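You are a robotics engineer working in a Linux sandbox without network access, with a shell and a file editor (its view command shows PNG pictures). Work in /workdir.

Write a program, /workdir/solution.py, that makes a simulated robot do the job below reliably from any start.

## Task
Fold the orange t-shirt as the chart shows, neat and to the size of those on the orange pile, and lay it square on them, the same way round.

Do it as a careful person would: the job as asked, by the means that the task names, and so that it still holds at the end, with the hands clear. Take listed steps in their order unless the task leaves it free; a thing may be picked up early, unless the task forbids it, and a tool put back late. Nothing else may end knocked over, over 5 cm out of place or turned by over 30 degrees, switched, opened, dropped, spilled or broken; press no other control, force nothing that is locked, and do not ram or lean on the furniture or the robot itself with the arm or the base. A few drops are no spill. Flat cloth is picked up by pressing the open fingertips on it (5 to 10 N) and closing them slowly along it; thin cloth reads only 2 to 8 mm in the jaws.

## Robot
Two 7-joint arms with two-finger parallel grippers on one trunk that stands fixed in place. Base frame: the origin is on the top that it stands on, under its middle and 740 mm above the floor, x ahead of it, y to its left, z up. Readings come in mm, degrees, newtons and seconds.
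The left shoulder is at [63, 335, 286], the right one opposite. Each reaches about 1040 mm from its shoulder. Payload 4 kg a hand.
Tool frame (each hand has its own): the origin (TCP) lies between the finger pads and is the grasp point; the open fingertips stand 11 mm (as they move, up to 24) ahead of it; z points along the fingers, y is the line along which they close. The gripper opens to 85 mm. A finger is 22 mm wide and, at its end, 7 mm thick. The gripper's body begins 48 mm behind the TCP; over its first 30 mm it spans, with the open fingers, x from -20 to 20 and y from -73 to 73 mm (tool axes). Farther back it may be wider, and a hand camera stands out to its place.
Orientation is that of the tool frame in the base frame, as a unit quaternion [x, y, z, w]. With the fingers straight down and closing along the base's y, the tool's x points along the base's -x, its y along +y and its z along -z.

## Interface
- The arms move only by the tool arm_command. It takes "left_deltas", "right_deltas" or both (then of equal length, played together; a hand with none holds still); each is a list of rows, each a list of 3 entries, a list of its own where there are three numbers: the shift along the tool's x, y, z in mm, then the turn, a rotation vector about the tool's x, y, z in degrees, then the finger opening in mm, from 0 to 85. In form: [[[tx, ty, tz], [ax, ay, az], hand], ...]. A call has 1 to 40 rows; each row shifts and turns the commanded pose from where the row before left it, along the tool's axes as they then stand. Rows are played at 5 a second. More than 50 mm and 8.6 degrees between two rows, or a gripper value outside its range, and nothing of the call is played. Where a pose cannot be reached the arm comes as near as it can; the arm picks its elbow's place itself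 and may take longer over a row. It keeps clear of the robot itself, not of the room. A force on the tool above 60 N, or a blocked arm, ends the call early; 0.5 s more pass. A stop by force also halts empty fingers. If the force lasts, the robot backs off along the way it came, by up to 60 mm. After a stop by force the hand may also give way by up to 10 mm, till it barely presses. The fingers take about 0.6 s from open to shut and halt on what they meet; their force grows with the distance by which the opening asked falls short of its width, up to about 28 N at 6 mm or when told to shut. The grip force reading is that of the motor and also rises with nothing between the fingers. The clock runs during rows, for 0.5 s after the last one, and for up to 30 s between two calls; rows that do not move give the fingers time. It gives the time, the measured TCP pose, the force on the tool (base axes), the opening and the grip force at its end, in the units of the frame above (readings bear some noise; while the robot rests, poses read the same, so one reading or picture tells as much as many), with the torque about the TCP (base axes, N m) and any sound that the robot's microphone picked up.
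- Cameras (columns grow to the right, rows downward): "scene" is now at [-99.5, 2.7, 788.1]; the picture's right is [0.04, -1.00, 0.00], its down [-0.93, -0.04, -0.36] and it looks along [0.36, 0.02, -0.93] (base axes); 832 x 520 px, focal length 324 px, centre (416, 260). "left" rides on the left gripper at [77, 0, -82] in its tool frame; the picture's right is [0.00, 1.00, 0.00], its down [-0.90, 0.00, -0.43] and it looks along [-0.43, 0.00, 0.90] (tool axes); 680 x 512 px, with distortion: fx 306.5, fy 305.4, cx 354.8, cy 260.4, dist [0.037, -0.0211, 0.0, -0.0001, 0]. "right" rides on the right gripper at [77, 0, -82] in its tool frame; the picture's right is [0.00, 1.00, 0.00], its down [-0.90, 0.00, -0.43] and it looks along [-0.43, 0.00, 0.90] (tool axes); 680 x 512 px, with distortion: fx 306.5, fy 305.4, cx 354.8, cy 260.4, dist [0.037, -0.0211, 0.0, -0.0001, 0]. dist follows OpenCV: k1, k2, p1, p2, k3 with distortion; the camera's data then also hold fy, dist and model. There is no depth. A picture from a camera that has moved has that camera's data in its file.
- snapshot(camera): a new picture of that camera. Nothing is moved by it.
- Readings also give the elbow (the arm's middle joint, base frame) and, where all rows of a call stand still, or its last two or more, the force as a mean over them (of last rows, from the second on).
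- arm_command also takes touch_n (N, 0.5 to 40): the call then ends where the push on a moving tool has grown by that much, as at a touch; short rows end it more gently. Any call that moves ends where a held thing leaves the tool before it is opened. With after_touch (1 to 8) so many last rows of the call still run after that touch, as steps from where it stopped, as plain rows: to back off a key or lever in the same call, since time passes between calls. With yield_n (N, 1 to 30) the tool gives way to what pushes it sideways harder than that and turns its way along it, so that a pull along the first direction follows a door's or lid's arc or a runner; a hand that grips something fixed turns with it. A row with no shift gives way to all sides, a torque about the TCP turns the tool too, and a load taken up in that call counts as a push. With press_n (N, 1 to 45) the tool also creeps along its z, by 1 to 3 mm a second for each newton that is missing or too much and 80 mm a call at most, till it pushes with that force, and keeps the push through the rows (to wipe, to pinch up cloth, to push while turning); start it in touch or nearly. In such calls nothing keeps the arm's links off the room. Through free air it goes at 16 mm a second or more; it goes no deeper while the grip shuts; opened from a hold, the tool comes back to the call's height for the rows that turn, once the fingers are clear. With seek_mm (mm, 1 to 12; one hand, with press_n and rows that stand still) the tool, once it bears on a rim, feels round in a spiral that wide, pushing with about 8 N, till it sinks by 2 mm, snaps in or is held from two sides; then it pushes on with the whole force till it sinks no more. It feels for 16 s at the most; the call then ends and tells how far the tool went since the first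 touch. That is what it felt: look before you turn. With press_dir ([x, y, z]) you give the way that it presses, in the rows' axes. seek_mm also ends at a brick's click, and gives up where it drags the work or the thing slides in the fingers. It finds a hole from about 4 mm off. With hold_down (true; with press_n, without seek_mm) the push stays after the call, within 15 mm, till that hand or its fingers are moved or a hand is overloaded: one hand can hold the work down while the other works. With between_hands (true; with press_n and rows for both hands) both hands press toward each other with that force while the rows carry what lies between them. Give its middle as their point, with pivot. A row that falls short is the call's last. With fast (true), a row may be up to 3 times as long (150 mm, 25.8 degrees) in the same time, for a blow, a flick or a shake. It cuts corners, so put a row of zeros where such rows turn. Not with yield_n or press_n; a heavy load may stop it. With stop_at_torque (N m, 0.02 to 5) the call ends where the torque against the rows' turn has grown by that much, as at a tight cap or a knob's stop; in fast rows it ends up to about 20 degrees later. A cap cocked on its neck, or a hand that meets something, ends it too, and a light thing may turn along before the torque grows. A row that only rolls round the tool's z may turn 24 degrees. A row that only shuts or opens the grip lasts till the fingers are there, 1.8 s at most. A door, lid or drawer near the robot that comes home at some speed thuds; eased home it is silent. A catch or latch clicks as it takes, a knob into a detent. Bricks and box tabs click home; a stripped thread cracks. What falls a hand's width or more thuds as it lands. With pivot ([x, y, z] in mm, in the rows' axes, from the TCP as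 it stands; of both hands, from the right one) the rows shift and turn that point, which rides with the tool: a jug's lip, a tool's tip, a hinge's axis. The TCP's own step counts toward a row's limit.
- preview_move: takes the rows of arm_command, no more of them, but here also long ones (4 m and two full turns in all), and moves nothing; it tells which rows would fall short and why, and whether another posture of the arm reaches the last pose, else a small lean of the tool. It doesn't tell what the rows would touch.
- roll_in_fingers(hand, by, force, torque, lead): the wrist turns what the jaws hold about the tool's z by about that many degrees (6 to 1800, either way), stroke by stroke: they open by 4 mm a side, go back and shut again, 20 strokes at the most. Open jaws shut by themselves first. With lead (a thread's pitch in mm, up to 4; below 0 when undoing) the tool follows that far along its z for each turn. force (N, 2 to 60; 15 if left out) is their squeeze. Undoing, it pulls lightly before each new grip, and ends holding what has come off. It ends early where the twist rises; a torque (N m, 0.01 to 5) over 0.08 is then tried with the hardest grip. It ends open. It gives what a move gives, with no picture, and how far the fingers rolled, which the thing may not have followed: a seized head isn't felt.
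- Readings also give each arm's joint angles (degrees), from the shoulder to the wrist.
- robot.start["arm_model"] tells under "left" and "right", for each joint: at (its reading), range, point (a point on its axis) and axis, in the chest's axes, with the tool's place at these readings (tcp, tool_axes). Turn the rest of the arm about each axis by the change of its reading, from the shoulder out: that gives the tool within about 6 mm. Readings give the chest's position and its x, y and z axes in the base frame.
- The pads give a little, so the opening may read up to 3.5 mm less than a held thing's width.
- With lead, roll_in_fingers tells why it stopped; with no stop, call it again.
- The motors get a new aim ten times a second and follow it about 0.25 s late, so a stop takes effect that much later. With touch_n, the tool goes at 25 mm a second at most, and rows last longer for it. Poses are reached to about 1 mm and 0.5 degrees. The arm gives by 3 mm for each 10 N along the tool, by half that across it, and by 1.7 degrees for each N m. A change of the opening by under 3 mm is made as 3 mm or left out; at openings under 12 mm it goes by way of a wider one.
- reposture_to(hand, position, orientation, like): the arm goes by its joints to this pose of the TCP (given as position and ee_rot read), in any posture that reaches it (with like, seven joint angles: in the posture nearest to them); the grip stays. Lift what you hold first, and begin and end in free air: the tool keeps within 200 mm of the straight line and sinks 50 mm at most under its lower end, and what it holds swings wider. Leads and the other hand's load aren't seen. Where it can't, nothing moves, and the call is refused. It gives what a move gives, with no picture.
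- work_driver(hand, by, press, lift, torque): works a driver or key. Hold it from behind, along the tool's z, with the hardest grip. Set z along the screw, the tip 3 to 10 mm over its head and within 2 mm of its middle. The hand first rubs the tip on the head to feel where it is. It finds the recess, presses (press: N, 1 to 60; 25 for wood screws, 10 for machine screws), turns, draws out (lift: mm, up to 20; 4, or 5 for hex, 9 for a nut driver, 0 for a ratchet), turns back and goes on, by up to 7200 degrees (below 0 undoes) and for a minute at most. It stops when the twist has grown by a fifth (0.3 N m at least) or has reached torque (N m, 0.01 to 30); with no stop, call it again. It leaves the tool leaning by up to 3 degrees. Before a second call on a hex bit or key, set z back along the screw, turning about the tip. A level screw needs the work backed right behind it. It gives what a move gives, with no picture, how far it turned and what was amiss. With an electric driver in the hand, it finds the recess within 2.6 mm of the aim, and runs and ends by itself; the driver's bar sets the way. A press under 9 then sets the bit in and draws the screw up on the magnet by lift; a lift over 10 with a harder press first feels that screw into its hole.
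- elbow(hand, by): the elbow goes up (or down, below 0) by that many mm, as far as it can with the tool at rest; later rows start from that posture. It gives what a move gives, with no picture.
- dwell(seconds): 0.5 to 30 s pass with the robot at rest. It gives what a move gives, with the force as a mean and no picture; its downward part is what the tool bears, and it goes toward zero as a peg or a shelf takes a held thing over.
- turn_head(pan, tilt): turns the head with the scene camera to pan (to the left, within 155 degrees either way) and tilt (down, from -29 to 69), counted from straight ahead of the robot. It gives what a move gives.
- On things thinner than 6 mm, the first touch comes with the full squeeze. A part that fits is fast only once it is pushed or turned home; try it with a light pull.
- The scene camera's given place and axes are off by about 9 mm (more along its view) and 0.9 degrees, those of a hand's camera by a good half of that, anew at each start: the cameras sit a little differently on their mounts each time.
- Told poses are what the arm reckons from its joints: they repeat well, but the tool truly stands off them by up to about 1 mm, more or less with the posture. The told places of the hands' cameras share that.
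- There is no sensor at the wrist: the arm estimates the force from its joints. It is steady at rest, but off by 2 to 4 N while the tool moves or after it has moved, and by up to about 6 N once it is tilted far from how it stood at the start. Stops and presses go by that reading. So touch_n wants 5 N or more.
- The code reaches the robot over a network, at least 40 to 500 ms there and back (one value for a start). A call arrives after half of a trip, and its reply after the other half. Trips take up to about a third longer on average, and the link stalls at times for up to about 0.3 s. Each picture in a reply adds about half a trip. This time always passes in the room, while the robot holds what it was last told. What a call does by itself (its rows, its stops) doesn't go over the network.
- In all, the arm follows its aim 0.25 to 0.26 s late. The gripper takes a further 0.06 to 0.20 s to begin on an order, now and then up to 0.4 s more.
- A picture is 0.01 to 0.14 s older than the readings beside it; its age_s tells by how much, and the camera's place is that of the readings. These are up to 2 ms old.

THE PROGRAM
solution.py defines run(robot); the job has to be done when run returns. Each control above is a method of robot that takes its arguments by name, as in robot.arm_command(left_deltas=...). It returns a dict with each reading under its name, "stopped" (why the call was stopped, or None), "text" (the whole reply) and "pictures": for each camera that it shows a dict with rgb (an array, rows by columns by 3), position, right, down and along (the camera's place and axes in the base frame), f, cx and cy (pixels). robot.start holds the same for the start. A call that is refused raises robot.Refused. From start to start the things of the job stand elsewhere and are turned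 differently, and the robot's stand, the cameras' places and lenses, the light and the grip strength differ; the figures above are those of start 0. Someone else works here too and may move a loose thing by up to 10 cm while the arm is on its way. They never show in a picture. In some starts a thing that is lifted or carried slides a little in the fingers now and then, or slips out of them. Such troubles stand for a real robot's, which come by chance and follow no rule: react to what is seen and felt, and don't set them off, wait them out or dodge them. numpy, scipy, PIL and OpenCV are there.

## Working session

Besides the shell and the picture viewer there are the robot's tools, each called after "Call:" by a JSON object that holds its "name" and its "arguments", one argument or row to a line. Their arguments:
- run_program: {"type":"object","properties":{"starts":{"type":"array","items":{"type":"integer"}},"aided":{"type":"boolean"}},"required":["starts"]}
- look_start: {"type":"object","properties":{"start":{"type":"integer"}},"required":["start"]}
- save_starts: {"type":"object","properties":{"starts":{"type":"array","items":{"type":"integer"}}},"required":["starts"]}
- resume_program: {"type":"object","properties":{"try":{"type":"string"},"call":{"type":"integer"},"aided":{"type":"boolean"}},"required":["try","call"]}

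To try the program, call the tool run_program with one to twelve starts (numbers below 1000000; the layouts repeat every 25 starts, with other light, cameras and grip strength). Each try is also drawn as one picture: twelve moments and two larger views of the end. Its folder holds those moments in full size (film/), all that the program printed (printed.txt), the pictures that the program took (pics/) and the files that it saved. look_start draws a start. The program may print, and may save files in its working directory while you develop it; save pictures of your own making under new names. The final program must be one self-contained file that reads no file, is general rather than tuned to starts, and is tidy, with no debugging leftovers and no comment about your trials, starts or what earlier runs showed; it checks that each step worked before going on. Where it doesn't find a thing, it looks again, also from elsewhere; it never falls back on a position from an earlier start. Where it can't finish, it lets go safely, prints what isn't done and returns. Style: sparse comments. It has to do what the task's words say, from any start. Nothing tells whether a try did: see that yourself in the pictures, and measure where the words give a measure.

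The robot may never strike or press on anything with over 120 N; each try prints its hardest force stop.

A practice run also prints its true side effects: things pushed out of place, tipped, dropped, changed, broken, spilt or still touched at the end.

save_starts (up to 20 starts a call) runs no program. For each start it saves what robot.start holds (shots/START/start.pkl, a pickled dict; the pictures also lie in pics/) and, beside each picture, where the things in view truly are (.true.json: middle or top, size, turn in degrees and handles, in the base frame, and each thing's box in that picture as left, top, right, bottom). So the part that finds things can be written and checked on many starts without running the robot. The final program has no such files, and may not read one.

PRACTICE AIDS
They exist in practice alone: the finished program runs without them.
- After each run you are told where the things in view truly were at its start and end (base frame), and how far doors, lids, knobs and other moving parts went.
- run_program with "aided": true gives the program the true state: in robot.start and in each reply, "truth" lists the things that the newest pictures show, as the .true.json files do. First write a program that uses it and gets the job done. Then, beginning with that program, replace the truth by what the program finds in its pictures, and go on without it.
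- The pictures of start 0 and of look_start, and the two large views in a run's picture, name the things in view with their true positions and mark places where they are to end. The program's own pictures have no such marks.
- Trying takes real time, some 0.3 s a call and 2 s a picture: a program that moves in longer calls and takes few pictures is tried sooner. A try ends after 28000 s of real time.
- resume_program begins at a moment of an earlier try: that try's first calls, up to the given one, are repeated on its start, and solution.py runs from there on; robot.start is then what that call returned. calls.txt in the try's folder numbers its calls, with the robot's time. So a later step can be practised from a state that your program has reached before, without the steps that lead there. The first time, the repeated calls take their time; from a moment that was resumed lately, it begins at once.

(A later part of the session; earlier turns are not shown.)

```bash
cd /workdir && cat dev/job.py
```

```text
# ---------------------------------------------------------------- the job

def placed(views, error, z):
    """Where the pixels that go with each view lie on the level z, given the camera's error."""
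    return np.array([View(view.picture, error).ground(pixels, z) for view, pixels in views])


class Job:
    def __init__(self, robot):
        self.robot, self.arms = robot, Arms(robot)
        self.errors, self.tries = {camera: np.zeros(6) for camera in ("scene", *HANDS)}, 0

    def look(self, camera):
        reply = self.robot.snapshot(camera=camera)
        self.last = reply  # DEV
        return View(reply["pictures"][camera], self.errors[camera])

    @staticmethod
    def parked():
        places = {h: vec(380, 1.45 * SHOULDER[h][1], 330) for h in HANDS}
        return {h: np.r_[p, heading(h, p) + 180, 0, 0] for h, p in places.items()}

    def park(self):
        goals = self.parked()
        if all(norm(self.arms.pose[h][:3] - goals[h][:3]) < 15 for h in HANDS):
            return
        if not self.arms.travel(goals, hold=PARKED):
            raise Failed("the arms could not get out of the way")
        self.arms.unwind()

    def overhead(self, hand, point, turn):
        """A picture by that hand, turned that far from its easiest pose."""
        yaw = heading(hand, point) + 180 + turn
        self.arms.travel({**self.parked(), hand: np.r_[point - 45 * way(yaw), 320, yaw, 0, 0]}, {hand: 85.}, ROUGHLY)
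        return self.look(hand)

    def find_shirt(self):
        for pan in (0, -35, 35):
            self.robot.turn_head(pan=pan, tilt=69)
            view = self.look("scene")
            hem = find_hem(view)
            edge = hem and front_edge(view, np.r_[POSTS, hull(hem.outline)])
            if edge:
                return view, hem, edge
        raise Failed("the loose shirt's hem and the table's edge were not found")

    def view_pile(self, guess):
        """Two opposite views of the pile, each with the pixel of its print; None where there is no pile."""
        self.hand, views = min(HANDS, key=lambda h: norm(guess - SHOULDER[h][:2])), []
        for turn in (-90, 90, -60, 120):
            view = self.overhead(self.hand, guess, turn)
            pile = find_pile(view, 35., guess)
            if pile:
                views.append((view, view.pixels(raised(pile.mark, 35.))))
                guess = pile.frame.origin
            if len(views) == 2:
                return views
            if not views and turn > 0:
                return None

    def search_pile(self, scene, hem, edge):
        """Tries the other orange patches, of which the trunk may hide much."""
        patches = [p for p in scene.outlines(30., 1200.) if depth_in(hem.outline, p.mean(0)) < -20]
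        patches.sort(key=lambda p: -area(p) / max(edge.local(p.mean(0))[0], 200))
        while patches:
            near = [norm(p.mean(0) - patches[0].mean(0)) < 230 for p in patches]
            guess = cv2.minEnclosingCircle(np.vstack([p for p, k in zip(patches, near) if k]).astype(np.float32))[0]
            patches = [p for p, k in zip(patches, near) if not k]
            views = self.view_pile(vec(*guess))
            if views:
                return views
        raise Failed("the pile was not found")

    def measure_pile(self, views):
        error = self.errors[self.hand]
        mark = placed(views, error, self.top).mean(0)
        a, b = (find_pile(View(view.picture, error), self.top - 8, mark) for view, _ in views)
        frame = Frame((a.frame.origin + b.frame.origin) / 2, angle(a.frame.u + b.frame.u))
        self.pile = Folded(frame, (a.length + b.length) / 2, (a.width + b.width) / 2, mark)
        self.crease = self.pile.width / 2

    def view_hem(self, hand, hem):
        """Views by that hand from different sides, each with the pixels of the hem's corners."""
        middle, line = hem.corners.mean(0), hem.corners[1] - hem.corners[0]
        square, views = np.clip((angle(line) - 90 - heading(hand, middle)) % 180, 45, 135), []
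        for turn, shift in ((square, 80), (square, -80), (square - 180, -80), (-100, 0), (100, 0)):
            view = self.overhead(hand, middle + shift * unit(line), turn)
            seen = find_hem(view)
            if seen and norm(seen.corners - hem.corners).max() < 70:
                views.append((view, view.pixels(raised(seen.corners, 3.))))
            if len(views) == 3:
                break
        log('   hem views', hand, len(views))  # DEV
        if not views:
            raise Failed("the hem's corners were not seen from above")
        return views

    def survey(self):
        """Finds the things and corrects the cameras: all their views have to agree with each other."""
        self.park()
        scene, hem, edge = self.find_shirt()
        piles = self.search_pile(scene, hem, edge)
        hems = {h: self.view_hem(h, hem) for h in sorted(HANDS, key=lambda h: h != self.hand)}
        hems["scene"] = [(scene, scene.pixels(raised(hem.corners, 3.)))]
        doubt = np.r_[np.outer((.6, .6, 1), (7, 7, 12, .7, .7, .7)).ravel(), 20]

        def split(x):
            return dict(zip(hems, x[:18].reshape(3, 6))), 40 + x[18]

        def misfit(x):
            errors, top = split(x)
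            groups = np.vstack([placed(hems[c], errors[c], 3.) for c in hems]), placed(piles, errors[self.hand], top)
            return np.concatenate([*((group - group.mean(0)).ravel() for group in groups), x / doubt])

        fit = least_squares(misfit, np.zeros(19))
        self.errors, self.top = split(fit.x)
        log('   misfit', np.round(np.sqrt((fit.fun[:-19] ** 2).mean()), 2))  # DEV
        self.measure_pile(piles)
        scene = View(scene.picture, self.errors["scene"])
        self.hem = find_hem(scene)
        on_table = np.r_[POSTS, hull(self.hem.outline), self.pile_corners(0.)[:, :2]]
        self.edge = front_edge(scene, on_table) or edge
        clutter = self.clutter(scene)
        self.table = Table(self.edge, on_table, self.pile, clutter, scene.place)
        self.table_args = self.edge, on_table, self.pile, clutter, scene.place  # DEV
        log_survey(self, scene, piles, hems, self.hem.corners, clutter)  # DEV
        self.side, self.first, self.second = plan_sides(self.table, self.arms, self.hem, self.crease)

    def pile_corners(self, z, margin=0.):
        return raised(box_corners(self.pile, margin), z)

    def clutter(self, scene):
        """Other coloured things, the chart's drawings among them, are taken to stand upright about that height."""
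        points = []
        for patch in scene.outlines(150., 150., View.coloured):
            point = patch.mean(0)
            behind = scene.ground(scene.pixels(raised(point, 150.)), 0.)
            known = depth_in(self.hem.outline, behind) > -40 or norm(behind - self.pile.frame.origin) < 230
            if area(patch) < 8000 and not known and self.edge.local(behind)[0] > 0 and norm(point) < 800:
                points.append(point)
                if capsule_gap(raised(point, 280.)[None], np.zeros(1), self.arms.obstacles + TRUNK).min() > 10:
                    self.arms.obstacles.append((raised(point, 0.), raised(point, 270.), 62))
        return points

    def without_pile(self, view):
        return view.blanked(np.r_[self.pile_corners(0., 14.), self.pile_corners(self.top, 14.)])

    def watch(self):
        """A new picture of the table, with the hands out of the way."""
        self.park()
        self.scene = self.without_pile(self.look("scene"))
        return self.scene

    def outline(self):
        """The shirt's outline, bridged where the camera post hides it."""
        loops = self.watch().outlines(4., 12000.)
        if not loops:
            raise Failed("the shirt is not to be seen")
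        loop = min(loops, key=lambda o: norm(o.mean(0) - self.frame.at(240)))
        return along(loop[(abs(loop[:, 1]) > 42) | (loop[:, 0] > 112)], 2.)

    def note(self, tag): log_truth(tag, self.last), log_view(tag, View(self.last['pictures']['scene'], self.errors['scene']))  # DEV
    def locate_spread(self, side):
        """Finds the shirt anew; gives its outline in its own frame. A failed try may have left that side awry."""
        loop = self.outline()
        self.frame = find_spread(loop, self.frame, side * (self.tries == 0))
        return self.frame.local(loop)

    def locate_strip(self, folded=(-1, 1)):
        """The same for a shirt with those sides folded in."""
        loop = self.outline()
        self.frame = find_strip(loop, self.frame, folded, self.crease)
        return self.frame.local(loop)

    def hover(self, move):
        """Brings the hands over the grips, and makes sure that the shirt has not been moved meanwhile."""
        poses = self.arms.hover(move)
        grid = spots(move.grips).mean(0) + lattice(*[np.arange(-300, 301, 4)] * 2)
        was, now = (view.sample(view.orange(), grid, 0.) > .5 for view in (self.scene, self.without_pile(self.look("scene"))))
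        log('   moved', (now & ~ndimage.binary_dilation(was, iterations=3)).sum())  # DEV
        if (now & ~ndimage.binary_dilation(was, iterations=3)).sum() > 120 and self.tries < 2:
            raise Failed("the shirt has been moved")
        return poses

    def play(self, move, step):
        self.arms.take(move, self.hover(move), step)
        self.arms.lay(move, step)

    def loose_hem(self):
        hem = find_hem(self.watch())
        if hem is None:
            raise Failed("the hem's corners are not to be seen")
        return hem

    def spread(self):
        hem = self.loose_hem()
        stop = plan_spread(self.arms, hem, self.first)[1]
        if stop:
            self.play(spreading(hem, stop, partly=True), 36.)
            hem = self.loose_hem()
            self.note('stop')  # DEV
        self.play(spreading(hem, self.first), 36.)
        self.frame = self.first
        points = self.locate_spread(self.side)
        self.note('flat'); log('spread', I(np.ptp(points, axis=0)), I(area(points) / 1000), I(self.first.local(self.frame.at(240))))  # DEV
        if np.ptp(points[:, 0]) < LENGTH - 45 or area(points) < .65 * area(OUTLINE):
            raise Failed("the shirt does not lie flat")

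    def on_table(self, points, side):
        """Moves points in from that side of the shirt as far as they hang over the table's edge."""
        over = (14 - self.edge.local(self.frame.world(points))[:, 0]).clip(0)
        return points - np.outer(over / max(abs(self.frame.v @ self.edge.u), .5), vec(0, side))

    def fold_side(self, side):
        points, crease = self.locate_spread(side), self.crease
        sleeve = self.on_table(points[abs(points[:, 0] - SLEEVE[0]) < 22], side)
        points = self.on_table(vec((20, border(points, 1, side, 20, 120)(20)), sleeve[(side * sleeve[:, 1]).argmax()]), side)
        log('side', side, I(self.frame.origin), I(self.frame.degrees), I(points))  # DEV
        if (side * points[:, 1]).min() < crease:
            raise Failed("a side of the shirt is out of reach")
        self.play(side_fold(self.frame, points, side, crease, 5. * (side != self.side)), 25.)
        points = self.frame.local(self.outline())
        self.note('drag' if side == self.side else 'strip')  # DEV
        flank = [side * border(points, 1, side, u - 30, u + 30)(u) for u in (40, 160, 280, 410)]
        log('crease', I(flank))  # DEV
        if max(flank) > crease + 35:
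            raise Failed("a side of the shirt is not folded in")

    def slide(self, goal, folded=(-1, 1)):
        """Slides the shirt, which has those sides folded in, to the goal."""
        self.locate_strip(folded)
        move = strip_slide(self.frame, goal, self.crease)
        self.arms.push(move, self.hover(move))
        self.frame = goal
        self.locate_strip(folded)
        self.note('half' if len(folded) == 1 else 'moved')  # DEV
        log('slid', I(goal.local(self.frame.at(vec(0, LENGTH)))))  # DEV
        if norm(goal.at(vec(0, LENGTH)) - self.frame.at(vec(0, LENGTH))).max() > (25, 35, 60)[self.tries]:
            raise Failed("the shirt did not come along")

    def fold_hem(self):
        self.locate_strip()
        place, pull = plan_hem(self.table, self.arms, self.frame, self.crease)
        if apart(place, self.frame):
            self.slide(place)
        points = self.locate_strip()
        frame = self.frame
        log('strip', [I(border(points, 1, s, u - 30, u + 30)(u)) for s in (-1, 1) for u in (40, 160, 280, 410)], log_neck(frame, points))  # DEV
        if points[:, 0].max() < 330:
            raise Failed("the shirt does not lie at its full length")
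        v = vec(*[border(points, 1, side, 10, 90)(20) - VAR['hin'] * side for side in (-1, 1)])
        points = np.c_[np.clip([border(points, 0, -1, .85 * at - 22, .85 * at + 22)(at) for at in v], -15, 25), v]
        log('hem', I(points))  # DEV
        expected = shoulders_after(frame, pull)
        move = hem_fold(frame, points, pull, expected)
        self.arms.take(move, self.hover(move), 24.)
        if min(self.arms.held()) < (1.7, 1.7, 1)[self.tries]:
            raise Failed("a layer of the hem stayed on the table")
        self.arms.carry(move, 24., stop=-2)
        shoulders = expected
        with suppress(Failed):
            shoulders = find_shoulders([self.look(h) for h in HANDS], expected)
        log_truth('lift', self.last)  # DEV
        log('shoulders', pull, I(expected.local(shoulders.origin)), I(shoulders.degrees - frame.degrees))  # DEV
        self.arms.lay(hem_fold(frame, points, pull, shoulders), 22., start=-2)
        self.frame = Frame(shoulders.at(-107), shoulders.degrees)

    def view_folded(self):
        """The folded shirt from above, and its outline in its own frame."""
        self.watch()
        view = self.without_pile(self.overhead(self.hand, self.frame.origin, (0., 50., -50.)[self.tries]))
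        self.seen = view; log_truth('pack', self.last)  # DEV
        loops = view.outlines(12., 25000.)
        if not loops:
            raise Failed("the folded shirt is not to be seen")
        loop = min(loops, key=lambda o: norm(o.mean(0) - self.frame.origin))
        box = fit_box(loop, self.frame.degrees)
        if max(abs(box.length - self.pile.length - 15), abs(box.width - self.pile.width - 10)) > 50:
            raise Failed("the shirt is not folded to the pile's size")
        self.frame = box.frame
        return box, box.frame.local(loop)

    def bring_round(self):
        """Slides the folded shirt to where the hands can take it well."""
        box, _ = self.view_folded()
        log_view('pack0', self.seen, box.frame, 12.); log('folded', I(box.frame.origin), I(box.frame.degrees), I([box.length, box.width]))  # DEV
        place, self.end = plan_lift(self.table, self.arms, box, self.pile, self.top)
        if apart(place, box.frame):
            move = pack_slide(box.frame, place)
            self.arms.push(move, self.hover(move))
            self.frame = place

    def stack(self):
        self.park()
        views = self.view_pile(self.pile.frame.origin)
        if not views:
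            raise Failed("the pile is gone")
        self.measure_pile(views)
        log('pile', I(self.pile.frame.origin), round(self.pile.frame.degrees, 1), I([self.pile.length, self.pile.width]))  # DEV
        box, points = self.view_folded()
        frame, v = facing(box.frame, self.end), vec(-1, 1) * VAR['tv']
        ends = vec(*[border(self.end * points, 0, 1, at - 12, at + 12)(at) for at in v])
        # The hem may hide the shoulders, which slope away from the collar.
        shortest = np.minimum(ends, box.length / 2 - .45 * (abs(v) - COLLAR_TIP) * (self.end > 0))
        pins = np.c_[shortest - VAR['gather'] - 4 * self.tries, v]
        move = transfer(frame, pins, min((ends - pins[:, 0]).max() + 8, 70), facing(self.pile.frame, self.end), self.top)
        log('pack', I(box.frame.origin), I(box.frame.degrees), I([box.length, box.width]), I(ends), I(pins), I(move.bite))  # DEV
        self.n = getattr(self, 'n', 0) + 1  # DEV
        log_view(f'pack{self.n}', self.seen, box.frame, 12., frame.world(np.r_[pins, np.c_[ends, v]]))  # DEV
        self.park()
        self.arms.take(move, self.hover(move), 26.)
        views, patch = [self.look(h) for h in HANDS], lattice(np.arange(-10, 32, 2), np.arange(-30, 31, 2))
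        left = [lying(views, frame.world(pin + patch), 3.).mean() for pin in pins]
        held = self.arms.held()
        log('left behind', np.round(left, 2), held); log_truth('up', self.last)  # DEV
        [(log_view(f'up{self.n}{h[0]}', w, box.frame, 3., frame.world(pins)), cv2.imwrite(f'o_raw{self.n}{h[0]}.png', w.rgb[..., ::-1])) for h, w in zip(HANDS, views)]  # DEV
        if max(left) > (.3, .3, .6)[self.tries] or min(held) < (4.6, 4.2, 2.5)[self.tries]:
            raise Failed("a layer of the shirt stayed on the table")
        self.arms.carry(move, 26., stop=-4)
        self.robot.dwell(seconds=1)
        peek(self, 'hang')  # DEV
        self.arms.hook = lambda: peek(self, 'laid')  # DEV
        self.arms.lay(move, 22., start=-4)

    def inspect(self):
        self.park()
        pile = self.pile
        view = self.overhead(self.hand, pile.frame.origin, (0., 60., -60.)[self.tries])
        top = find_pile(view, self.top + 18, pile.frame.origin)
        log_truth('end', self.last); log_view('end', view, self.pile.frame, self.top + 18, self.pile_corners(0.))  # DEV
        log('end', top and (I(self.pile.frame.local(top.frame.origin)), round(wrap(top.frame.degrees - self.pile.frame.degrees), 1), I([top.length, top.width]), I(self.pile.frame.local(top.mark) - self.pile.frame.local(self.pile.mark))))  # DEV
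        self.park()
        if not top or abs(pile.frame.local(box_corners(top)) - pile.frame.local(box_corners(pile))).max() > 25:
            raise Failed("the shirt does not lie square on the pile")

    def attempt(self, step, *args):
        """A step that fails is undone, as far as the hands still hold it, and begun again with a new look."""
        if checkpoint(self, step.__name__ + str(args[-1:])): return  # DEV
        for self.tries in range(3):
            try:
                return step(*args)
            except Failed:
                log('RETRY', step.__name__, __import__('sys').exc_info()[1])  # DEV
                self.arms.put_back()
                if self.tries == 2:
                    raise

    def work(self):
        self.attempt(self.survey)
        self.attempt(self.spread)
        self.attempt(self.fold_side, self.side)
        if apart(self.first, self.second):
            self.attempt(self.slide, self.second, [self.side])
        self.attempt(self.fold_side, -self.side)
        self.attempt(self.fold_hem)
        self.attempt(self.bring_round)
        self.attempt(self.stack)
        self.attempt(self.inspect)


def run(robot):
    VAR.update(PER.get(round(robot.start['pictures']['scene']['f'], 2), {})); log('VAR', VAR)  # DEV
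    job = Job(robot)
    try:
        job.work()
    except (Failed, robot.Refused) as trouble:
        print("Not done:", trouble)
        log('FAILED', trouble)  # DEV
        job.arms.let_go()
        with suppress(Failed, robot.Refused):
            job.park()
```

```bash
cd /workdir && cat dev/plan.py && cat dev/var.txt && cat dev/build.py
```

```text
# ---------------------------------------------------------------- the moves

POSTS, POST_RADII = vec((60, 330), (60, -330), (0, 0)), vec(52, 52, 44)
# The fingers' opening at an edge, and how far inside that edge the cloth is then held.
BITE, GATHER = 36., 25.


def edge_grips(frame, points, inward, z):
    """One finger comes down beyond the cloth's edge and one on it."""
    closing = frame.degrees + inward
    return [Grip(raised(p + (GATHER - BITE / 2) * way(closing), z), closing, 10.) for p in frame.world(points)]


def scooping(frame, pins, inward, bite, lean, track, onward):
    z = 2 + (bite / 2 + 7) * np.sin(np.radians(lean))
    return Move([Grip(raised(p, z), frame.degrees + inward, 10.) for p in frame.world(pins)], bite, track, onward, lean)


def spots(grips):
    return np.array([grip.point[:2] for grip in grips])


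def swing(start, goal, v, z):
    """Keys that take cloth, hanging from the points v of a frame, round the trunk to another frame."""
    turn, keys = wrap(goal.degrees - start.degrees), []
    for share in np.linspace(0, 1, 5):
        x, y = start.origin + share * (goal.origin - start.origin)
        room = (abs(v).max() + 145) ** 2 - (y - POSTS[:, 1]) ** 2
        if share < 1:
            x = max([x, *(POSTS[room > 0, 0] + np.sqrt(room[room > 0]))])
        keys.append(Key(raised(Frame((x, y), start.degrees + share * turn).at(0., v), z), share * turn))
    return keys


def spreading(hem, place, partly=False):
    """Lifts the shirt by its hem till it hangs free, and lays it down from the collar on; partly: with that end heaped."""
    start = Frame(hem.corners.mean(0), angle(hem.corners[1] - hem.corners[0]) - 90)
    grips = [Grip(raised(p, 4.), start.degrees + 90, 12.) for p in hem.corners + 24 * hem.inward]
    v = vec(-168, 168)
    ahead, width, descent = (310, .75, [(310, 330)]) if partly else (465, 1, [(440, 430), (345, 325)])
    track = [Key(raised(spots(grips), 200.), 0.), *swing(start, Frame(place.at(ahead), place.degrees), width * v, 490.)]
    track += [Key(raised(place.at(u, v), z), track[-1].turn) for u, z in (*descent, (175, 160), (17, 14))]
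    return Move(grips, 40., track)


def side_fold(frame, points, side, crease, beneath=0.):
    """Takes a point near the hem and one of the sleeve over a crease; the sleeve lands on what lies beneath."""
    grips = edge_grips(frame, points, -90 * side, 4.)
    across = frame.at(points[:, 0], side * (2 * crease + vec(*VAR['k'])) - points[:, 1]) - spots(grips)
    arc = ((.125, .275, 0), (.5, .425, 0), (.85, .25, 13), (1, 0, vec(20, 20 + beneath)))
    track = [Key(raised(spots(grips) + k * across, rise * norm(across) + z), 0.) for k, rise, z in arc]
    return Move(grips, BITE, track, -side * frame.v)


def sliding(frame, goal, points, z):
    """Pressed together at these points, all layers go along the table as one."""
    start, turn = frame.world(points), wrap(goal.degrees - frame.degrees)
    shift, track = (goal.world(points) - start).mean(0), []
    for share in np.linspace(0, 1, int(abs(turn) / 25) + 2)[1:]:
        between = Frame(start.mean(0) + share * shift, frame.degrees + share * turn)
        track.append(Key(raised(between.world(points - points.mean(0)), z), share * turn))
    return Move([Grip(raised(p, z), frame.degrees + 90, 60.) for p in start], 20., track)


def strip_slide(frame, goal, crease):
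    """Each hand takes the flank that leads, so that the cloth is drawn rather than pushed."""
    u = vec(50, 385)
    return sliding(frame, goal, np.c_[u, np.copysign(crease - 24, frame.local(goal.at(u))[:, 1])], 11.)


def pack_slide(frame, goal):
    return sliding(frame, goal, vec((-10, -78), (-10, 78)), 20.)


def shoulders_after(frame, pull):
    return Frame(frame.at(SHOULDER_LINE - pull), frame.degrees)


def hem_fold(frame, points, pull, shoulders):
    """Raises the hem so high that the shirt slides back by pull, and lays it just short of the shoulders."""
    lean, gather = VAR['hs']
    v, top = points[:, 1], 220 - gather + 1.05 * (pull - 75)
    track = [Key(raised(frame.at(u, v), z), 0.) for u, z in ((gather - 15, 30), (0, top / 2), (20, top))]
    track += [Key(raised(shoulders.at(u + VAR['hem'] - gather, v - v.mean()), z), wrap(shoulders.degrees - frame.degrees))
              for u, z in ((-180, 200), (-87, 158), (-20, 80), (0, VAR['hz']))]
    return scooping(frame, points + vec(gather, 0), 0, gather + 8., lean, track, shoulders.u)


def transfer(frame, pins, bite, pile, top):
    """Lifts the folded shirt by two points of the end ahead and lays it on the pile with the other face up."""
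    u, v = pins.T
    track = [Key(raised(frame.at(u - back, v), z), 0.) for back, z in ((42, 100), (105, 190))]
    v = v * VAR['taut']
    track += swing(Frame(frame.at(u.mean() - 150), frame.degrees),
                   Frame(pile.at(u.mean() - VAR['lay'][0][0] - 5), pile.degrees + 180), v, top + 245)
    track += [Key(raised(pile.at(u - back, -v), top + z), track[-1].turn) for back, z in VAR['lay']]
    return scooping(frame, pins, 180, bite, VAR['ts'], track, pile.u)


# ---------------------------------------------------------------- where to fold

# From this cost on, the arms can hardly follow a move.
AWKWARD = 2500.


def apart(a, b):
    return norm(a.at(vec(0, 240)) - b.at(vec(0, 240))).max() > 1


def facing(frame, end):
    """The frame with that end ahead: 1 is the collar's, -1 the fold's."""
    return Frame(frame.origin, frame.degrees + 90 * (1 - end))


def rectangle(back, front, half):
    return vec((front, half), (front, -half), (back, -half), (back, half))


class Table:
    """Maps of the distance from the front edge, the trunk, what the trunk hides, and all that is taken."""
    STEP, REACH = 5., 1300.

    def __init__(self, edge, on_table, pile, clutter, eye):
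        self.grid = lattice(*[np.arange(-self.REACH, self.REACH + 1, self.STEP)] * 2)
        local, known = edge.local(self.grid), edge.local(on_table)
        self.inside = local[..., 0]
        self.trunk = (norm(self.grid[..., None, :] - POSTS) - POST_RADII).min(-1)
        shadows = []
        for post in POSTS[:2]:
            u, v = np.moveaxis(Frame(post, angle(post - eye[:2])).local(self.grid), -1, 0)
            shadows.append(np.hypot(u.clip(None, 0), v) - (52 + .23 * u).clip(52, 110))
        self.seen = np.min([*shadows, np.hypot((self.grid[..., 0] - 70).clip(0), self.grid[..., 1]) - 38], axis=0)
        self.free = np.min([
            self.trunk, *shadows, known[:, 0].max() + 90 - local[..., 0],
            known[:, 1].max() + 55 - local[..., 1], local[..., 1] - known[:, 1].min() + 55,
            (abs(pile.frame.local(self.grid)) - vec(pile.length, pile.width) / 2).max(-1) - 24,
            *(norm(self.grid - point) - 130 for point in clutter)], axis=0)

    def read(self, field, points):
        i = np.rint((points + self.REACH) / self.STEP).astype(int).clip(0, len(field) - 1)
        return field[i[..., 0], i[..., 1]]

    def plans(self, crease):
        """Promising plans with their costs, best first."""
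        centres = self.grid[::2, ::2][((self.free > 85) & (self.inside > 90) & (self.trunk < 450))[::2, ::2]]
        frames = [Frame(-LENGTH / 2 * way(degrees), degrees) for degrees in np.arange(0, 360, 4)]

        def lack(field, wanted, points):
            return np.array([((wanted - self.read(field, centres[:, None] + f.world(points))).clip(0) ** 2).sum(-1)
                             for f in frames])

        def cramped(points):
            hidden = lack(self.seen, 15, np.r_[points, vec((LENGTH, 55), (LENGTH - 15, 0), (LENGTH, -55))])
            return .3 * lack(self.trunk, 65, points) + .003 * lack(self.trunk, 170, points) + .3 * hidden

        def overlap(outline):
            depth = depth_in(outline, lattice(*[np.arange(-400, 601, 10)] * 2))
            posts = np.array([f.local(POSTS - centres[:, None]) for f in frames])
            depth = ndimage.map_coordinates(depth, np.moveaxis(posts / 10 + 40, -1, 0), order=1, cval=-99)
            return 3 * ((POST_RADII + depth).clip(0) ** 2).sum(-1) + .5 * lack(self.free, 2, along(outline, 55.))

        flat, found = overlap(OUTLINE), []
        for side in (1, -1):
            near, far = (vec((20, HALF_WIDTH), SLEEVE) * vec(1, s) for s in (side, -side))
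            fold = vec((50, crease), (385, crease), (0, 80)) * vec(1, side)
            first = flat + lack(self.inside, 20, near) + lack(self.inside, 110, vec((0, 0), (LENGTH, 0)))
            first += .02 * lack(self.inside, HALF_WIDTH, vec((0, 0), (LENGTH, 0))) + cramped(near)
            second = overlap(np.c_[OUTLINE[:, 0], side * np.minimum(side * OUTLINE[:, 1], crease)])
            second += lack(self.inside, 12, np.r_[fold, far + vec((-10, 0), (-15, 37 * side))])
            second += .1 * lack(self.inside, 14, far) + cramped(np.r_[far, fold])
            held = np.array([centres[:, None] + f.world(fold[:2]) for f in frames])
            for i in np.argsort(second.min(1))[:50]:
                j = (second[i] + .2 * first[i].clip(0, 500)).argmin()
                far = (norm(held - held[i, j]) ** 2).sum(-1)
                total = first + .002 * far + 30 * (far > 0) + .03 * norm(np.diff(held - held[i, j], axis=-2))[..., 0] ** 2
                k, m = np.unravel_index(total.argmin(), total.shape)
                pair = [Frame(frames[a].origin + centres[b], frames[a].degrees) for a, b in ((k, m), (i, j))]
                found.append((second[i, j] + total[k, m], side, *pair))
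        distinct = []
        for plan in sorted(found, key=lambda plan: plan[0]):
            if all(plan[1] != other[1] or abs(wrap(plan[3].degrees - other[3].degrees)) > 7 for other in distinct):
                distinct.append(plan)
        return distinct[:10]

    def places(self, frame, outline):
        """Different frames, with their costs, to which a shirt of that outline can be slid."""
        middle, rim = outline.mean(0), along(outline - outline.mean(0), 45.)
        cloth, shifts = np.r_[rim, rim * vec(1, .3)], lattice(*[np.arange(-280, 281, 20)] * 2).reshape(-1, 2)

        def lack(turn, share, wishes):
            points = share * shifts[:, None] + Frame(frame.world(middle), frame.degrees + share * turn).world(cloth)
            return sum(k * ((least - self.read(field, points)).clip(0) ** 2).sum(-1) for k, field, least in wishes)

        at_end = (1, self.inside, 22), (.07, self.seen, 15), (.015, self.trunk, 60), (.7, self.free, 5)
        on_way = (.3, self.inside, -20), (.3, self.free, -15), (1, self.trunk, 0)
        found = [(.4 * lack(0, 0, at_end[:3])[0], frame)]
        for turn in range(-120, 121, 10):
            cost = 20 + .05 * norm(shifts) + .15 * abs(turn) + lack(turn, 1, at_end)
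            cost += sum(lack(turn, share, on_way) for share in (.25, .5, .75))
            for _ in range(5):
                i, turned = cost.argmin(), Frame((0, 0), frame.degrees + turn)
                found.append((cost[i], Frame(frame.world(middle) + shifts[i] - turned.world(middle), turned.degrees)))
                cost[norm(shifts - shifts[i]) < 55] = np.inf
        return found[:1] + sorted(found[1:], key=lambda place: place[0])[:70]


def easiest(arms, options):
    """Of options (cost, choice, weighted moves), the least cost and its choice: rehearsed roughly, then in full."""
    def rough(option):
        return option[0] + sum(k * arms.holds(move._replace(track=move.track[::-2]), 1)[0][0] for k, move in option[2])

    if not options:
        raise Failed("there is no room to fold the shirt")
    _t = _time.time()  # DEV
    bounds, best = [rough(option) for option in options], (np.inf, None)
    for i in np.argsort(bounds)[:12]:
        if bounds[i] + 15 < best[0]:
            cost, _, moves = options[i]
            best = min(best, (cost + sum(k * arms.choose(move)[0] for k, move in moves), i))
    o = options[best[1]]; log('plan', len(options), 'prior', I(o[0]), 'rough', I(bounds[best[1]]), [I(arms.choose(m)[0]) for _, m in o[2]], '%.0f s' % (_time.time() - _t), *[I(np.r_[f.origin, f.degrees]) if isinstance(f, Frame) else f for f in o[1]], 'stay' if best[1] == 0 else '', 'BEST')  # DEV
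    return best[0], options[best[1]][1]


def plan_spread(arms, hem, place):
    """The cost of spreading the loose shirt there, and the frame at which the hands have to change corners, if any."""
    options = [(arms.choose(spreading(hem, place))[0], None)]
    if options[0][0] > AWKWARD:
        for stop in (Frame(place.at(u), place.degrees) for u in (0, 50)):
            laid = Hem(stop.at(0., vec(-HALF_WIDTH, HALF_WIDTH)), way(stop.degrees + vec(45, -45)), None)
            options.append((AWKWARD + arms.choose(spreading(hem, stop, True))[0] + arms.choose(spreading(laid, place))[0], stop))
    log('   spread', I([o[0] for o in options]), I(np.r_[place.origin, place.degrees]), 'BEST') if len(options) > 1 else 0  # DEV
    return min(options, key=lambda option: option[0])


def plan_sides(table, arms, hem, crease):
    """The side that is folded first, and the shirt's frames for that fold and for the other one."""
    points, options = vec((20, HALF_WIDTH), SLEEVE), []
    for cost, side, first, second in table.plans(crease):
        moves = [side_fold(frame, points * vec(1, s), s, crease) for frame, s in ((first, side), (second, -side))]
        moves += [strip_slide(first, second, crease)] * int(apart(first, second))
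        cost += .3 * plan_spread(arms, hem, first)[0]
        options.append((cost, (side, first, second), [(.3, move) for move in moves]))
    return easiest(arms, options)[1]


def plan_hem(table, arms, frame, crease):
    """The frame for the hem's fold, and how far that fold pulls the shirt."""
    points, options = vec((0, 20 - crease), (0, crease - 20)), []
    for (cost, place), pull in product(table.places(frame, rectangle(-15, SHOULDER_LINE, crease)), (75., 120.)):
        moves = [(1, hem_fold(place, points, pull, shoulders_after(place, pull)))]
        moves += [(.3, strip_slide(frame, place, crease))] * int(apart(frame, place))
        options.append((cost + .5 * pull, (place, pull), moves))
    return easiest(arms, options)[1]


def plan_lift(table, arms, box, pile, top):
    """The frame from which the folded shirt is best taken to the pile, and by which end."""
    places = table.places(box.frame, rectangle(-box.length / 2 - 5, box.length / 2 + 10, box.width / 2))

    def by(end):
        options = []
        for cost, place in places:
            moves = [(1, transfer(facing(place, end), vec((68, -84), (68, 84)), 50., facing(pile.frame, end), top))]
            moves += [(.3, pack_slide(box.frame, place))] * int(apart(box.frame, place))
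            options.append((cost + AWKWARD * (end < 0), (place, end), moves))
        return easiest(arms, options)

    best = by(1)
    return (best if best[0] < AWKWARD else min(best, by(-1), key=lambda found: found[0]))[1]
BASE=dict(hem=-16,k=(33,32),gather=42,ts=16.,tv=84,hs=(8.,30),hin=20,hz=30,taut=1.04,lay=((218,190),(123,125),(38,60),(-4,24)))
PER={}import sys,json,pickle,re
mode=sys.argv[1] if len(sys.argv)>1 else 'dev'
parts=['motion','arms','vision']+(['devlog'] if mode=='dev' else [])+['plan','job']
s=''.join(open('/workdir/dev/'+f+'.py').read() for f in parts)
if mode=='dev':
    env={}; exec(open('/workdir/dev/var.txt').read(),env); d=env['PER']
    f={i:round(pickle.load(open(f'/workdir/shots/{i}/start.pkl','rb'))['pictures']['scene']['f'],2) for i in d}
    assert len(set(f.values()))==len(f)
    s=s.replace('__VAR__',repr(env['BASE'])).replace('__PER__',repr({f[i]:v for i,v in d.items()}))
else:
    s=''.join(l for l in s.splitlines(True) if not l.rstrip().endswith('# DEV'))
    assert 'VAR' not in s and 'log' not in s.replace('np.log','')
open(sys.argv[2] if len(sys.argv)>2 else '/workdir/solution.py','w').write(s)
```

```bash
cd /workdir && cat dev/arms.py
```

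```text
def relax(wish, weight, obstacles, spare, guess, firm=1.):
    """Bends a two-hand path (knots by 12) as little as it takes to be reachable and clear."""
    n = len(wish)
    diff = np.diff(np.eye(n), axis=0)
    smooth = np.kron(diff.T @ diff, np.diag(np.tile([.12, .12, .12, .3, .35, .35], 2) ** 2))
    spring = smooth + np.diag(weight.ravel() ** 2)
    probes = np.r_[np.zeros((1, 12)), .05 * np.eye(12)]

    def cost(x):
        d = (x - wish).ravel()
        return d @ spring @ d + ((firm * strain(x[1:], obstacles, spare)) ** 2).sum()

    x, best = guess, cost(guess)
    for _ in range(25):
        if best < 1e-3:
            break
        r = firm * strain(x[:, None] + probes, obstacles, spare)
        r[0] = 0
        jac = (r[:, 1:] - r[:, :1]) / .05
        hess = spring.copy()
        for i in range(n):
            hess[12 * i:12 * i + 12, 12 * i:12 * i + 12] += jac[i] @ jac[i].T
        grad = spring @ (x - wish).ravel() + (jac @ r[:, 0, :, None]).ravel()
        step = -np.linalg.solve(hess, grad).reshape(n, 12)
        step *= min(1, 40 / max(abs(step).max(), 1e-9))
        trials = ((cost(x + k * step), x + k * step) for k in (1, .4, .15, .05))
        lower, trial = next((t for t in trials if t[0] < best), (None, None))
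        if trial is None:
            break
        x, gain, best = trial, best - lower, lower
        if gain < .003 * best:
            break
    return x, best + 2 * (strain(rows_of(x), obstacles) ** 2).sum()


def choose_leans(path, weight, obstacles, spare, turns):
    """Gives each hand in turn the smoothest run of leans that is reachable and clear."""
    jump = .25 * ((LEANS[:, None] - LEANS) ** 2).sum(-1)
    path = path.copy()
    for i in turns:
        own, other = slice(6 * i, 6 * i + 6), slice(6 - 6 * i, 12 - 6 * i)
        poses = path[:, None, own].repeat(len(LEANS), 1)
        poses[..., 4:] = LEANS
        balls, over = arm_strain(HANDS[i], poses, obstacles, spare)
        clash = pair_strain(balls, arm_shape(HANDS[1 - i], path[:, None, other])[0], spare)
        pull = (LEANS - path[:, None, own][..., 4:]) * weight[:, None, own][..., 4:]
        cost = (over ** 2).sum(-1) + .3 * (clash ** 2).sum(-1) + (pull ** 2).sum(-1)
        for k in range(1, len(path)):
            cost[k] += (cost[k - 1] + jump).min(1)
        pick = cost[-1].argmin()
        for k in range(len(path) - 1, 0, -1):
            if weight[k, own][4] < 5:
                path[k, own] = poses[k, pick]
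            pick = (cost[k - 1] + jump[pick]).argmin()
    return path


def detour(start, goal, obstacles):
    """The best chain of random stops between two poses of both hands."""
    rng = np.random.default_rng(0)
    share, stray = (rng.choice(values, (700, 2)).repeat(6, 1) for values in ((0, 0, .5, 1, 1), (0, 1, 1)))
    stops = start + share * (goal - start) + stray * rng.normal(0, np.tile([110, 110, 90, 40, 15, 15], 2), (700, 12))
    stops[:, 2::6] = stops[:, 2::6].clip(100, 480)
    stops = rng.permutation(np.unique(stops, axis=0))
    stops = np.vstack([start, goal, stops[np.argsort(strain(stops, obstacles, 5.).max(-1), kind="stable")[:56]]])
    i, j = np.triu_indices(len(stops), 1)
    samples = stops[i, None] + np.linspace(.04, .96, 12)[:, None] * (stops[j] - stops[i])[:, None]
    graph = np.zeros((len(stops),) * 2)
    graph[i, j] = 1 + knots(stops[j] - stops[i]) * (1 + (strain(samples, obstacles) ** 2).sum(-1).mean(-1) / 30)
    onward, chain = dijkstra(graph, False, 1, True)[1], [0]
    while onward[chain[-1]] != 1:
        chain.append(onward[chain[-1]])
    return stops[chain[1:]]


def rows_of(path, mm=46.):
    """A two-hand path in even steps that fit the rows of a command."""
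    clock = np.r_[0, np.cumsum(knots(np.diff(path, axis=0), mm, 7.8) + 1e-6)]
    ticks = np.linspace(0, clock[-1], int(np.ceil(clock[-1])) + 1)[1:]
    return np.stack([np.interp(ticks, clock, column) for column in path.T], -1)


def knots(change, mm=60., degrees=25.):
    """How many steps of that size a change of both hands' poses takes."""
    d = change.reshape(change.shape[:-1] + (2, 6))
    return np.maximum((norm(d[..., :3]) + .4 * norm(d[..., 4:])) / mm, norm(d[..., 3:]) / degrees).max(-1)


# ---------------------------------------------------------------- motion

# How firmly each number of a pose is kept.
FIXED = vec(30, 30, 30, 30, 30, 30)
ON_TRACK = vec(5, 5, 5, .4, .2, .2)
WIPING = vec(.7, .7, 8, .2, .4, .4)
ROUGHLY = vec(.4, .4, 3, .1, .2, .2)
PARKED = vec(.3, .3, .3, .02, .1, .1)
LOOSE = vec(.06, .06, .08, .03, .05, .05)

# A pinch: where it ends, the direction in which the fingers close, and by how much that may be off.
Grip = namedtuple("Grip", "point closing slack")
# A moment of a carry: a point for each grip, and how far the cloth has turned since the pinch.
Key = namedtuple("Key", "points turn")
# Two grips, the fingers' opening for them, the track from there and the direction in which the cloth is laid.
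# In a scoop the hand leans by that angle: the inner finger pins the layers, the outer one ploughs along the table.
Move = namedtuple("Move", "grips bite track onward scoop", defaults=[np.zeros(2), 0.])
LAY_LEAN, PUSH, EMPTY = 15., 7.5, .9


def plough(move, grip):
    """How the hand moves while its fingers close."""
    half = move.bite / 2 * (move.scoop > 0)
    return np.r_[half * way(grip.closing), -max(2, half * np.sin(np.radians(move.scoop)) - 2.5)]


class Arms:
    def __init__(self, robot):
        self.robot, self.obstacles, self.trail, self.outward = robot, [], [], np.zeros(2)
        self.pose, self.opening, self.holding = {}, {}, {}
        self.hook = None  # DEV
        self.read(robot.start)
        for h in HANDS:
            width = robot.start[h + "_gripper_width"]
            self.opening[h] = min(width, 85.) if width > 12 else 0.

    def read(self, reply):
        self.reply = reply
        for h in HANDS:
            rot = Rotation.from_quat(reply[h + "_ee_rot"])
            z = rot.apply([0, 0, 1])
            lean = unit(z[:2]) * np.degrees(np.arccos(np.clip(-z[2], -1, 1)))
            x = (Rotation.from_rotvec(np.radians([-lean[1], lean[0], 0])) * rot).apply([-1, 0, 0])
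            tip = reply[h + "_position"] + TCP_TO_TIP * z
            roll = reply[h + "_joint angles"][6] * (-1 if h == "left" else 1)
            near = heading(h, tip - WRIST_TO_TIP * z) + 180 + roll
            self.pose[h] = np.r_[tip, near + wrap(angle(x) - near), lean]

    def deltas(self, hand, path, widths):
        poses = np.vstack([self.pose[hand], path])
        axes = tool_axes(poses)
        back = np.swapaxes(axes[:-1], 1, 2)
        shifts = (back @ np.diff(poses[:, :3] - TCP_TO_TIP * axes[..., 2], axis=0)[..., None])[..., 0]
        turns = Rotation.from_matrix(back @ axes[1:]).as_rotvec(degrees=True)
        shifts *= np.minimum(1, 49.9 / norm(shifts).clip(1))[:, None]
        turns *= np.minimum(1, 8.55 / norm(turns).clip(1))[:, None]
        return [[s.tolist(), t.tolist(), float(w)] for s, t, w in zip(shifts, turns, widths)]

    def send(self, paths, openings=None, **options):
        """Plays up to 40 poses for each hand in paths; tells whether the hands got there."""
        widths = {h: (openings or {}).get(h, [self.opening[h]] * len(path)) for h, path in paths.items()}
        rows = {h + "_deltas": self.deltas(h, path, widths[h]) for h, path in paths.items()}
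        self.read(self.robot.arm_command(**rows, **options))
        self.opening.update({h: widths[h][-1] for h in paths})
        log_move(self, paths)  # DEV
        return not self.reply["stopped"] and all(
            norm(self.pose[h][:3] - path[-1, :3]) < 12 and norm(self.pose[h][3:] - path[-1, 3:]) < 8
            for h, path in paths.items())

    def both(self):
        return np.r_[self.pose["left"], self.pose["right"]]

    def route(self, ways, spare=0., poses=None, firm=False):
        """ways: for each moving hand, a list of (pose, weight). Returns knots, their legs and the cost."""
        poses = poses or self.pose
        wish, weight, legs = [np.r_[poses["left"], poses["right"]]], [np.r_[FIXED, FIXED]], [0]
        last = weight[0]
        for i in range(max(map(len, ways.values()))):
            aims = [ways[h][i] if h in ways else (poses[h], FIXED) for h in HANDS]
            goal, hold = (np.concatenate(part) for part in zip(*aims))
            start = wish[-1]
            n = int(np.ceil(max(knots(goal - start), .01)))
            for k in range(1, n + 1):
                wish.append(start + (goal - start) * k / n)
                weight.append(hold if k == n else np.minimum(hold, last))
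                legs.append(i)
            last = hold
        wish, weight, legs = np.array(wish), np.array(weight), np.array(legs)
        task = wish, weight, self.obstacles, spare
        path, cost = relax(*task, wish)
        for turns in ((0, 1), (1, 0), (0, 1, 0, 1), (1, 0, 1, 0))[:4 if firm else 2]:
            if cost > 200:
                path, cost = min((path, cost), relax(*task, choose_leans(*task, turns)), key=lambda found: found[1])
        if firm and strain(rows_of(path, 25.), self.obstacles, spare).max() > 2:
            a, b = ((np.arange(2 * len(path) - 1) + k) // 2 for k in (0, 1))
            task = (wish[a] + wish[b]) / 2, np.minimum(weight[a], weight[b]), self.obstacles, spare
            path, legs = relax(*task, (path[a] + path[b]) / 2, 6.)[0], legs[b]
        return path, legs, cost

    def follow(self, ways, step=46., opening=None, leave=0):
        """Plays all but the last `leave` legs. If the arms fall short, it plans anew: with more room, then skipping a leg."""
        for spare, skip in ((2., 0), (7., 0), (14., 0), (7., 1), (7., 1)):
            ways = {h: w[min(skip, len(w) - 1 - leave):] for h, w in ways.items()}
            path, legs, _ = self.route(ways, spare, firm=True)
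            path = path[legs <= legs[-1] - leave]
            rows = rows_of(path, step)
            log_plan(rows, self.obstacles)  # DEV
            swing = max(np.ptp(heading(h, wrist_of(rows[:, 6 * i:6 * i + 6]))) for i, h in enumerate(HANDS))
            for part in np.array_split(rows, int(max(len(rows) / 40.5, min(swing / 60, len(rows) / 6))) + 1):
                paths = {h: part[:, 6 * i:6 * i + 6] for i, h in enumerate(HANDS) if h in ways}
                arrived = self.send(paths, {h: [w] * len(part) for h, w in (opening or {}).items()})
                self.raise_elbows()
                self.trail += list(part[:knots(part - self.both()).argmin() + 1][::-3][::-1])
                if not arrived:
                    break
            else:
                return True
            knot = knots(path - self.both()).argmin()
            ways = {h: w[legs[min(knot + 1, len(path) - 1)]:] for h, w in ways.items()}
        return False

    def travel(self, goals, opening=None, hold=FIXED):
        """Empty hands go up, across and down to their goals; by a detour, if they would meet."""
        rise, goal = self.both(), np.concatenate([goals[h] for h in HANDS])
        over, high = goal.copy(), np.minimum(rise, goal)[2::6].clip(100)
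        rise[2::6], over[2::6] = np.maximum(high, rise[2::6]), np.maximum(high, goal[2::6])

        def ways(stops):
            chain = [(rise, ROUGHLY), *((stop, LOOSE) for stop in stops), (over, np.minimum(hold, ROUGHLY)), (goal, hold)]
            return {h: [(poses[6 * i:6 * i + 6], weight) for poses, weight in chain] for i, h in enumerate(HANDS)}

        def worst(choice):
            return strain(rows_of(self.route(choice)[0]), self.obstacles).max()

        middle = (rise + over) / 2
        middle[2::6] += (.2 * norm((over - rise).reshape(2, 6)[:, :2])).clip(None, 60)
        choice = ways([middle])
        if worst(choice) > 7:
            choice = min(choice, ways(detour(rise, over, self.obstacles)), key=worst)
            log('   detour', len(choice['left']))  # DEV
        return self.follow(choice, opening=opening)

    def drift(self, hand):
        return norm(self.reply[hand + "_elbow"] - arm_shape(hand, self.pose[hand])[0][ELBOW])

    def raise_elbows(self):
        """The elbows lag sideways in long swings, and then get in the other arm's way."""
        for h in HANDS:
            if self.drift(h) > 60 and self.pose[h][2] > 45:
                before = self.drift(h), self.reply['time']  # DEV
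                self.read(self.robot.elbow(hand=h, by=300))
                log('   elbow', h, I([before[0], self.drift(h)]), '%.1f' % (self.reply['time'] - before[1]), I(self.reply[h + '_joint angles']))  # DEV

    def unwind(self):
        """Brings the shoulder joints back to the middle of their ranges; the hands have to be in free air."""
        for h, sign in zip(HANDS, (-1, 1)):
            joints = self.reply[h + "_joint angles"]
            if abs(joints[2]) > 12 or joints[1] < 0:
                ahead = heading(h, self.pose[h])
                like = [sign * ahead, 20, 0, 100, 0, 60, sign * (self.pose[h][3] - ahead - 180)]
                with suppress(self.robot.Refused):
                    self.read(self.robot.reposture_to(
                        hand=h, position=self.reply[h + "_position"], orientation=self.reply[h + "_ee_rot"],
                        like=[float(q) for q in like]))

    def stances(self, hand, move, i, yaw):
        """The hand's best poses with their costs, at the start of grip i and at each key."""
        grip = move.grips[i]
        off, lean = lattice(np.linspace(-grip.slack, grip.slack, 3), np.arange(-44, 45, 4)).reshape(-1, 2).T
        # Leaning, the fingertips touch with a corner.
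        corner = 11 * np.cos(np.radians(lean)) * np.clip(lean / 10, -1, 1)
        ahead = way(yaw + off)
        poses = np.c_[grip.point[:2] - plough(move, grip)[:2] + ahead * corner[:, None],
                      grip.point[2] + 11 * abs(np.sin(np.radians(lean))), yaw + off,
                      ahead * lean[:, None] + move.scoop * way(grip.closing + off)]
        sets = [(poses, (lean / (2.5 if move.scoop else 4)) ** 2 + (5 * off / grip.slack) ** 2 + ((yaw - self.pose[hand][3]) / 60) ** 2)]
        for key in move.track:
            easy = heading(hand, key.points[i]) + 180
            twisted = np.clip(yaw + key.turn, easy - 145, easy + 145)
            poses = np.c_[np.tile(np.r_[key.points[i], twisted], (len(LEANS), 1)), LEANS]
            sets.append((poses, (norm(LEANS) / 12) ** 2 + ((twisted - yaw - key.turn) / 4) ** 2))
        found = []
        for poses, cost in sets:
            balls, over = arm_strain(hand, poses, self.obstacles)
            cost = cost + (over ** 2).sum(-1)
            keep = np.argsort(cost)[:36]
            found.append((poses[keep], balls[keep], cost[keep]))
        return found

    def holds(self, move, count):
        """The best ways for the two hands to take two grips, judged at each key by itself: (cost, poses)."""
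        options = {}
        for h, (i, grip) in product(HANDS, enumerate(move.grips)):
            ahead = heading(h, grip.point) + 180
            yaws = ahead + wrap(grip.closing + 90 - ahead) + 180 * np.arange(-2, 3)
            options[h, i] = [self.stances(h, move, i, yaw) for yaw in yaws if abs(yaw - ahead) < 200]
        pairs = [(sum(s[2][0] for s in a + b), hands, a, b) for hands in (HANDS, HANDS[::-1])
                 for a, b in product(options[hands[0], 0], options[hands[1], 1])]
        found = []
        for least, hands, a, b in sorted(pairs, key=lambda pair: pair[0]):
            if len(found) >= count and least > found[count - 1][0]:
                break
            costs = [p[2][:, None] + q[2] + (pair_strain(p[1][:, None], q[1], 12.) ** 2).sum(-1) for p, q in zip(a, b)]
            i, j = np.unravel_index(costs[0].argmin(), costs[0].shape)
            found.append((sum(c.min() for c in costs), dict(zip(hands, (a[0][0][i], b[0][0][j])))))
            found.sort(key=lambda hold: hold[0])
        return found[:count]

    def choose(self, move):
        """The cost and the hands' poses, in the grips' order, from which they can best follow the track."""
        best = (np.inf, None)
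        for cost, poses in self.holds(move, 5):
            if cost < best[0]:
                ways = self.along(self.grasp(poses, move), move, poses)
                best = min(best, (cost + self.route(ways, 0., poses)[2], poses), key=lambda hold: hold[0])
        return best

    @staticmethod
    def grasp(poses, move):
        return {h: (pose[3], pose[:2] + plough(move, grip)[:2] - grip.point[:2])
                for (h, pose), grip in zip(poses.items(), move.grips)}

    @staticmethod
    def along(holding, move, poses):
        """The ways of holding hands through the track's keys; they end leaning back toward the laid cloth."""
        ways = {}
        for i, (h, (yaw, offset)) in enumerate(holding.items()):
            leans = np.linspace(poses[h][4:], -LAY_LEAN * move.onward, len(move.track) + 1)[1:]
            ways[h] = [(np.r_[Frame(key.points[i], key.turn).at(*offset), key.points[i, 2], yaw + key.turn, lean], ON_TRACK)
                       for key, lean in zip(move.track, leans)]
        return ways

    def hover(self, move):
        """Brings the open fingers over the grips; gives the poses at the cloth."""
        cost, poses = self.choose(move)
        log('take', I(cost), {h: I(p) for h, p in poses.items()})  # DEV
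        if not self.travel({h: p + vec(0, 0, 50, 0, 0, 0) for h, p in poses.items()}, dict.fromkeys(poses, move.bite)):
            raise Failed("the hands could not get over the cloth")
        return poses

    def descend(self, poses):
        if not self.follow({h: [(p + vec(0, 0, 1, 0, 0, 0), FIXED)] for h, p in poses.items()}, 25.):
            raise Failed("the hands could not get down to the cloth")

    def push(self, move, poses):
        """Presses the fingertips on the cloth, and keeps the push all along the track."""
        self.descend(poses)
        path = self.route(self.along(self.grasp(poses, move), move, poses), 4., firm=True)[0]
        rows = np.r_[np.tile(self.both(), (6, 1)), rows_of(path, 15.)][:40]
        rows[:, 2::6] = rows[0, 2::6]
        log_plan(rows, self.obstacles)  # DEV
        self.send({h: rows[:, 6 * i:6 * i + 6] for i, h in enumerate(HANDS)}, press_n=PUSH)

    def take(self, move, poses, step):
        """Presses the open fingertips on the cloth, closes them slowly and lifts it to the first key."""
        self.descend(poses)
        closing = vec(1, 1, 1, .8, .6, .4, .2, 0, 0, 0)
        self.send({h: self.pose[h] + np.outer(1 - closing, np.r_[plough(move, grip), 0, 0, 0])
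                   for h, grip in zip(poses, move.grips)}, {h: move.bite * closing for h in poses}, press_n=PUSH)
        self.holding, self.outward = self.grasp(poses, move), -way(move.grips[0].closing)
        self.trail = [self.both() + np.tile([0, 0, 14, 0, 0, 0], 2)]
        if min(self.held()) < EMPTY:
            raise Failed("the fingers missed the cloth")
        self.carry(move, step, 0, 1)

    def held(self):
        return [self.reply[h + "_gripper_width"] for h in self.holding]

    def carry(self, move, step, start=1, stop=None):
        """Follows that part of the track. On the last part, a hand that loses the cloth just goes along."""
        ways = self.along(self.holding, move._replace(track=move.track[start:]), self.pose)
        if stop is None and move.onward.any():
            # A hand that has to lean forward wraps cloth round its finger, so it stops short.
            for h, end in zip(HANDS, self.route(ways)[0][-1].reshape(2, 6)):
                for pose, _ in ways[h][-2:]:
                    pose[:3] += max(end[4:] @ move.onward - 10, 0) * np.r_[-.6 * move.onward, .3]
        leave = len(move.track[stop:]) if stop else 0
        if not self.follow(ways, step, leave=leave) and any(norm(self.pose[h][:3] - ways[h][-1 - leave][0][:3]) > 30 for h in ways):
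            raise Failed("a hand fell short")
        if stop and min(self.held()) < EMPTY:
            raise Failed("the cloth slipped from the fingers")

    def lay(self, move, step, start=1):
        self.carry(move, step, start)
        self.hook and self.hook()  # DEV
        self.let_go(move.onward, move.track[-1].points[:, 2] - 6)

    def put_back(self):
        """Lays what the hands still hold down where they took it."""
        if self.holding:
            self.follow({h: [(poses[6 * i:6 * i + 6], ON_TRACK) for poses in self.trail[::-1]]
                         for i, h in enumerate(HANDS)}, 26.)
            self.let_go(self.outward, (18., 18.))

    def let_go(self, onward=np.zeros(2), levels=(0., 0.)):
        """Opens the fingers; sweeping on at its level, each hand's hinder finger wipes the pinched end flat."""
        width = 20 + 2 * min(max(self.held(), default=0), 8)
        levels, self.holding = dict(zip(self.holding, levels)), {}
        if levels and not onward.any():
            self.send({h: np.tile(self.pose[h], (2, 1)) for h in levels}, {h: [36.] * 2 for h in levels})
        elif levels:
            self.follow(self.wiping(levels, (width / 2 - 3) * onward, width)[0], 9., dict.fromkeys(levels, width))
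            ways, ends = self.wiping(levels, 42 * onward, width)
            # Fingers that have to point forward would shovel the cloth along, so they back out instead.
            for h in levels:
                if ends[h][4:] @ onward > 24:
                    log('   back out', h)  # DEV
                    ways[h] = [(self.pose[h] - np.r_[50 * tool_axes(self.pose[h])[:, 2], 0, 0, 0], WIPING)]
            self.follow(ways, 14.)

    def wiping(self, levels, shift, width):
        """The ways and end poses for that shift, with the hinder fingertips level however the hands have to lean."""
        ways = {h: [(self.pose[h] + np.r_[shift, 0, 0, 0, 0], WIPING)] for h in levels}
        for _ in range(2):
            ends = dict(zip(HANDS, self.route(ways, 2.)[0][-1].reshape(2, 6)))
            for h, level in levels.items():
                axes = tool_axes(ends[h])
                dip = (width / 2 + 7) * axes[2, 1] * np.sign(axes[:2, 1] @ shift)
                ways[h][0][0][2] = level + 11 * abs(axes[2, 0]) + max(dip, -dip - 10)
        return ways, ends
```

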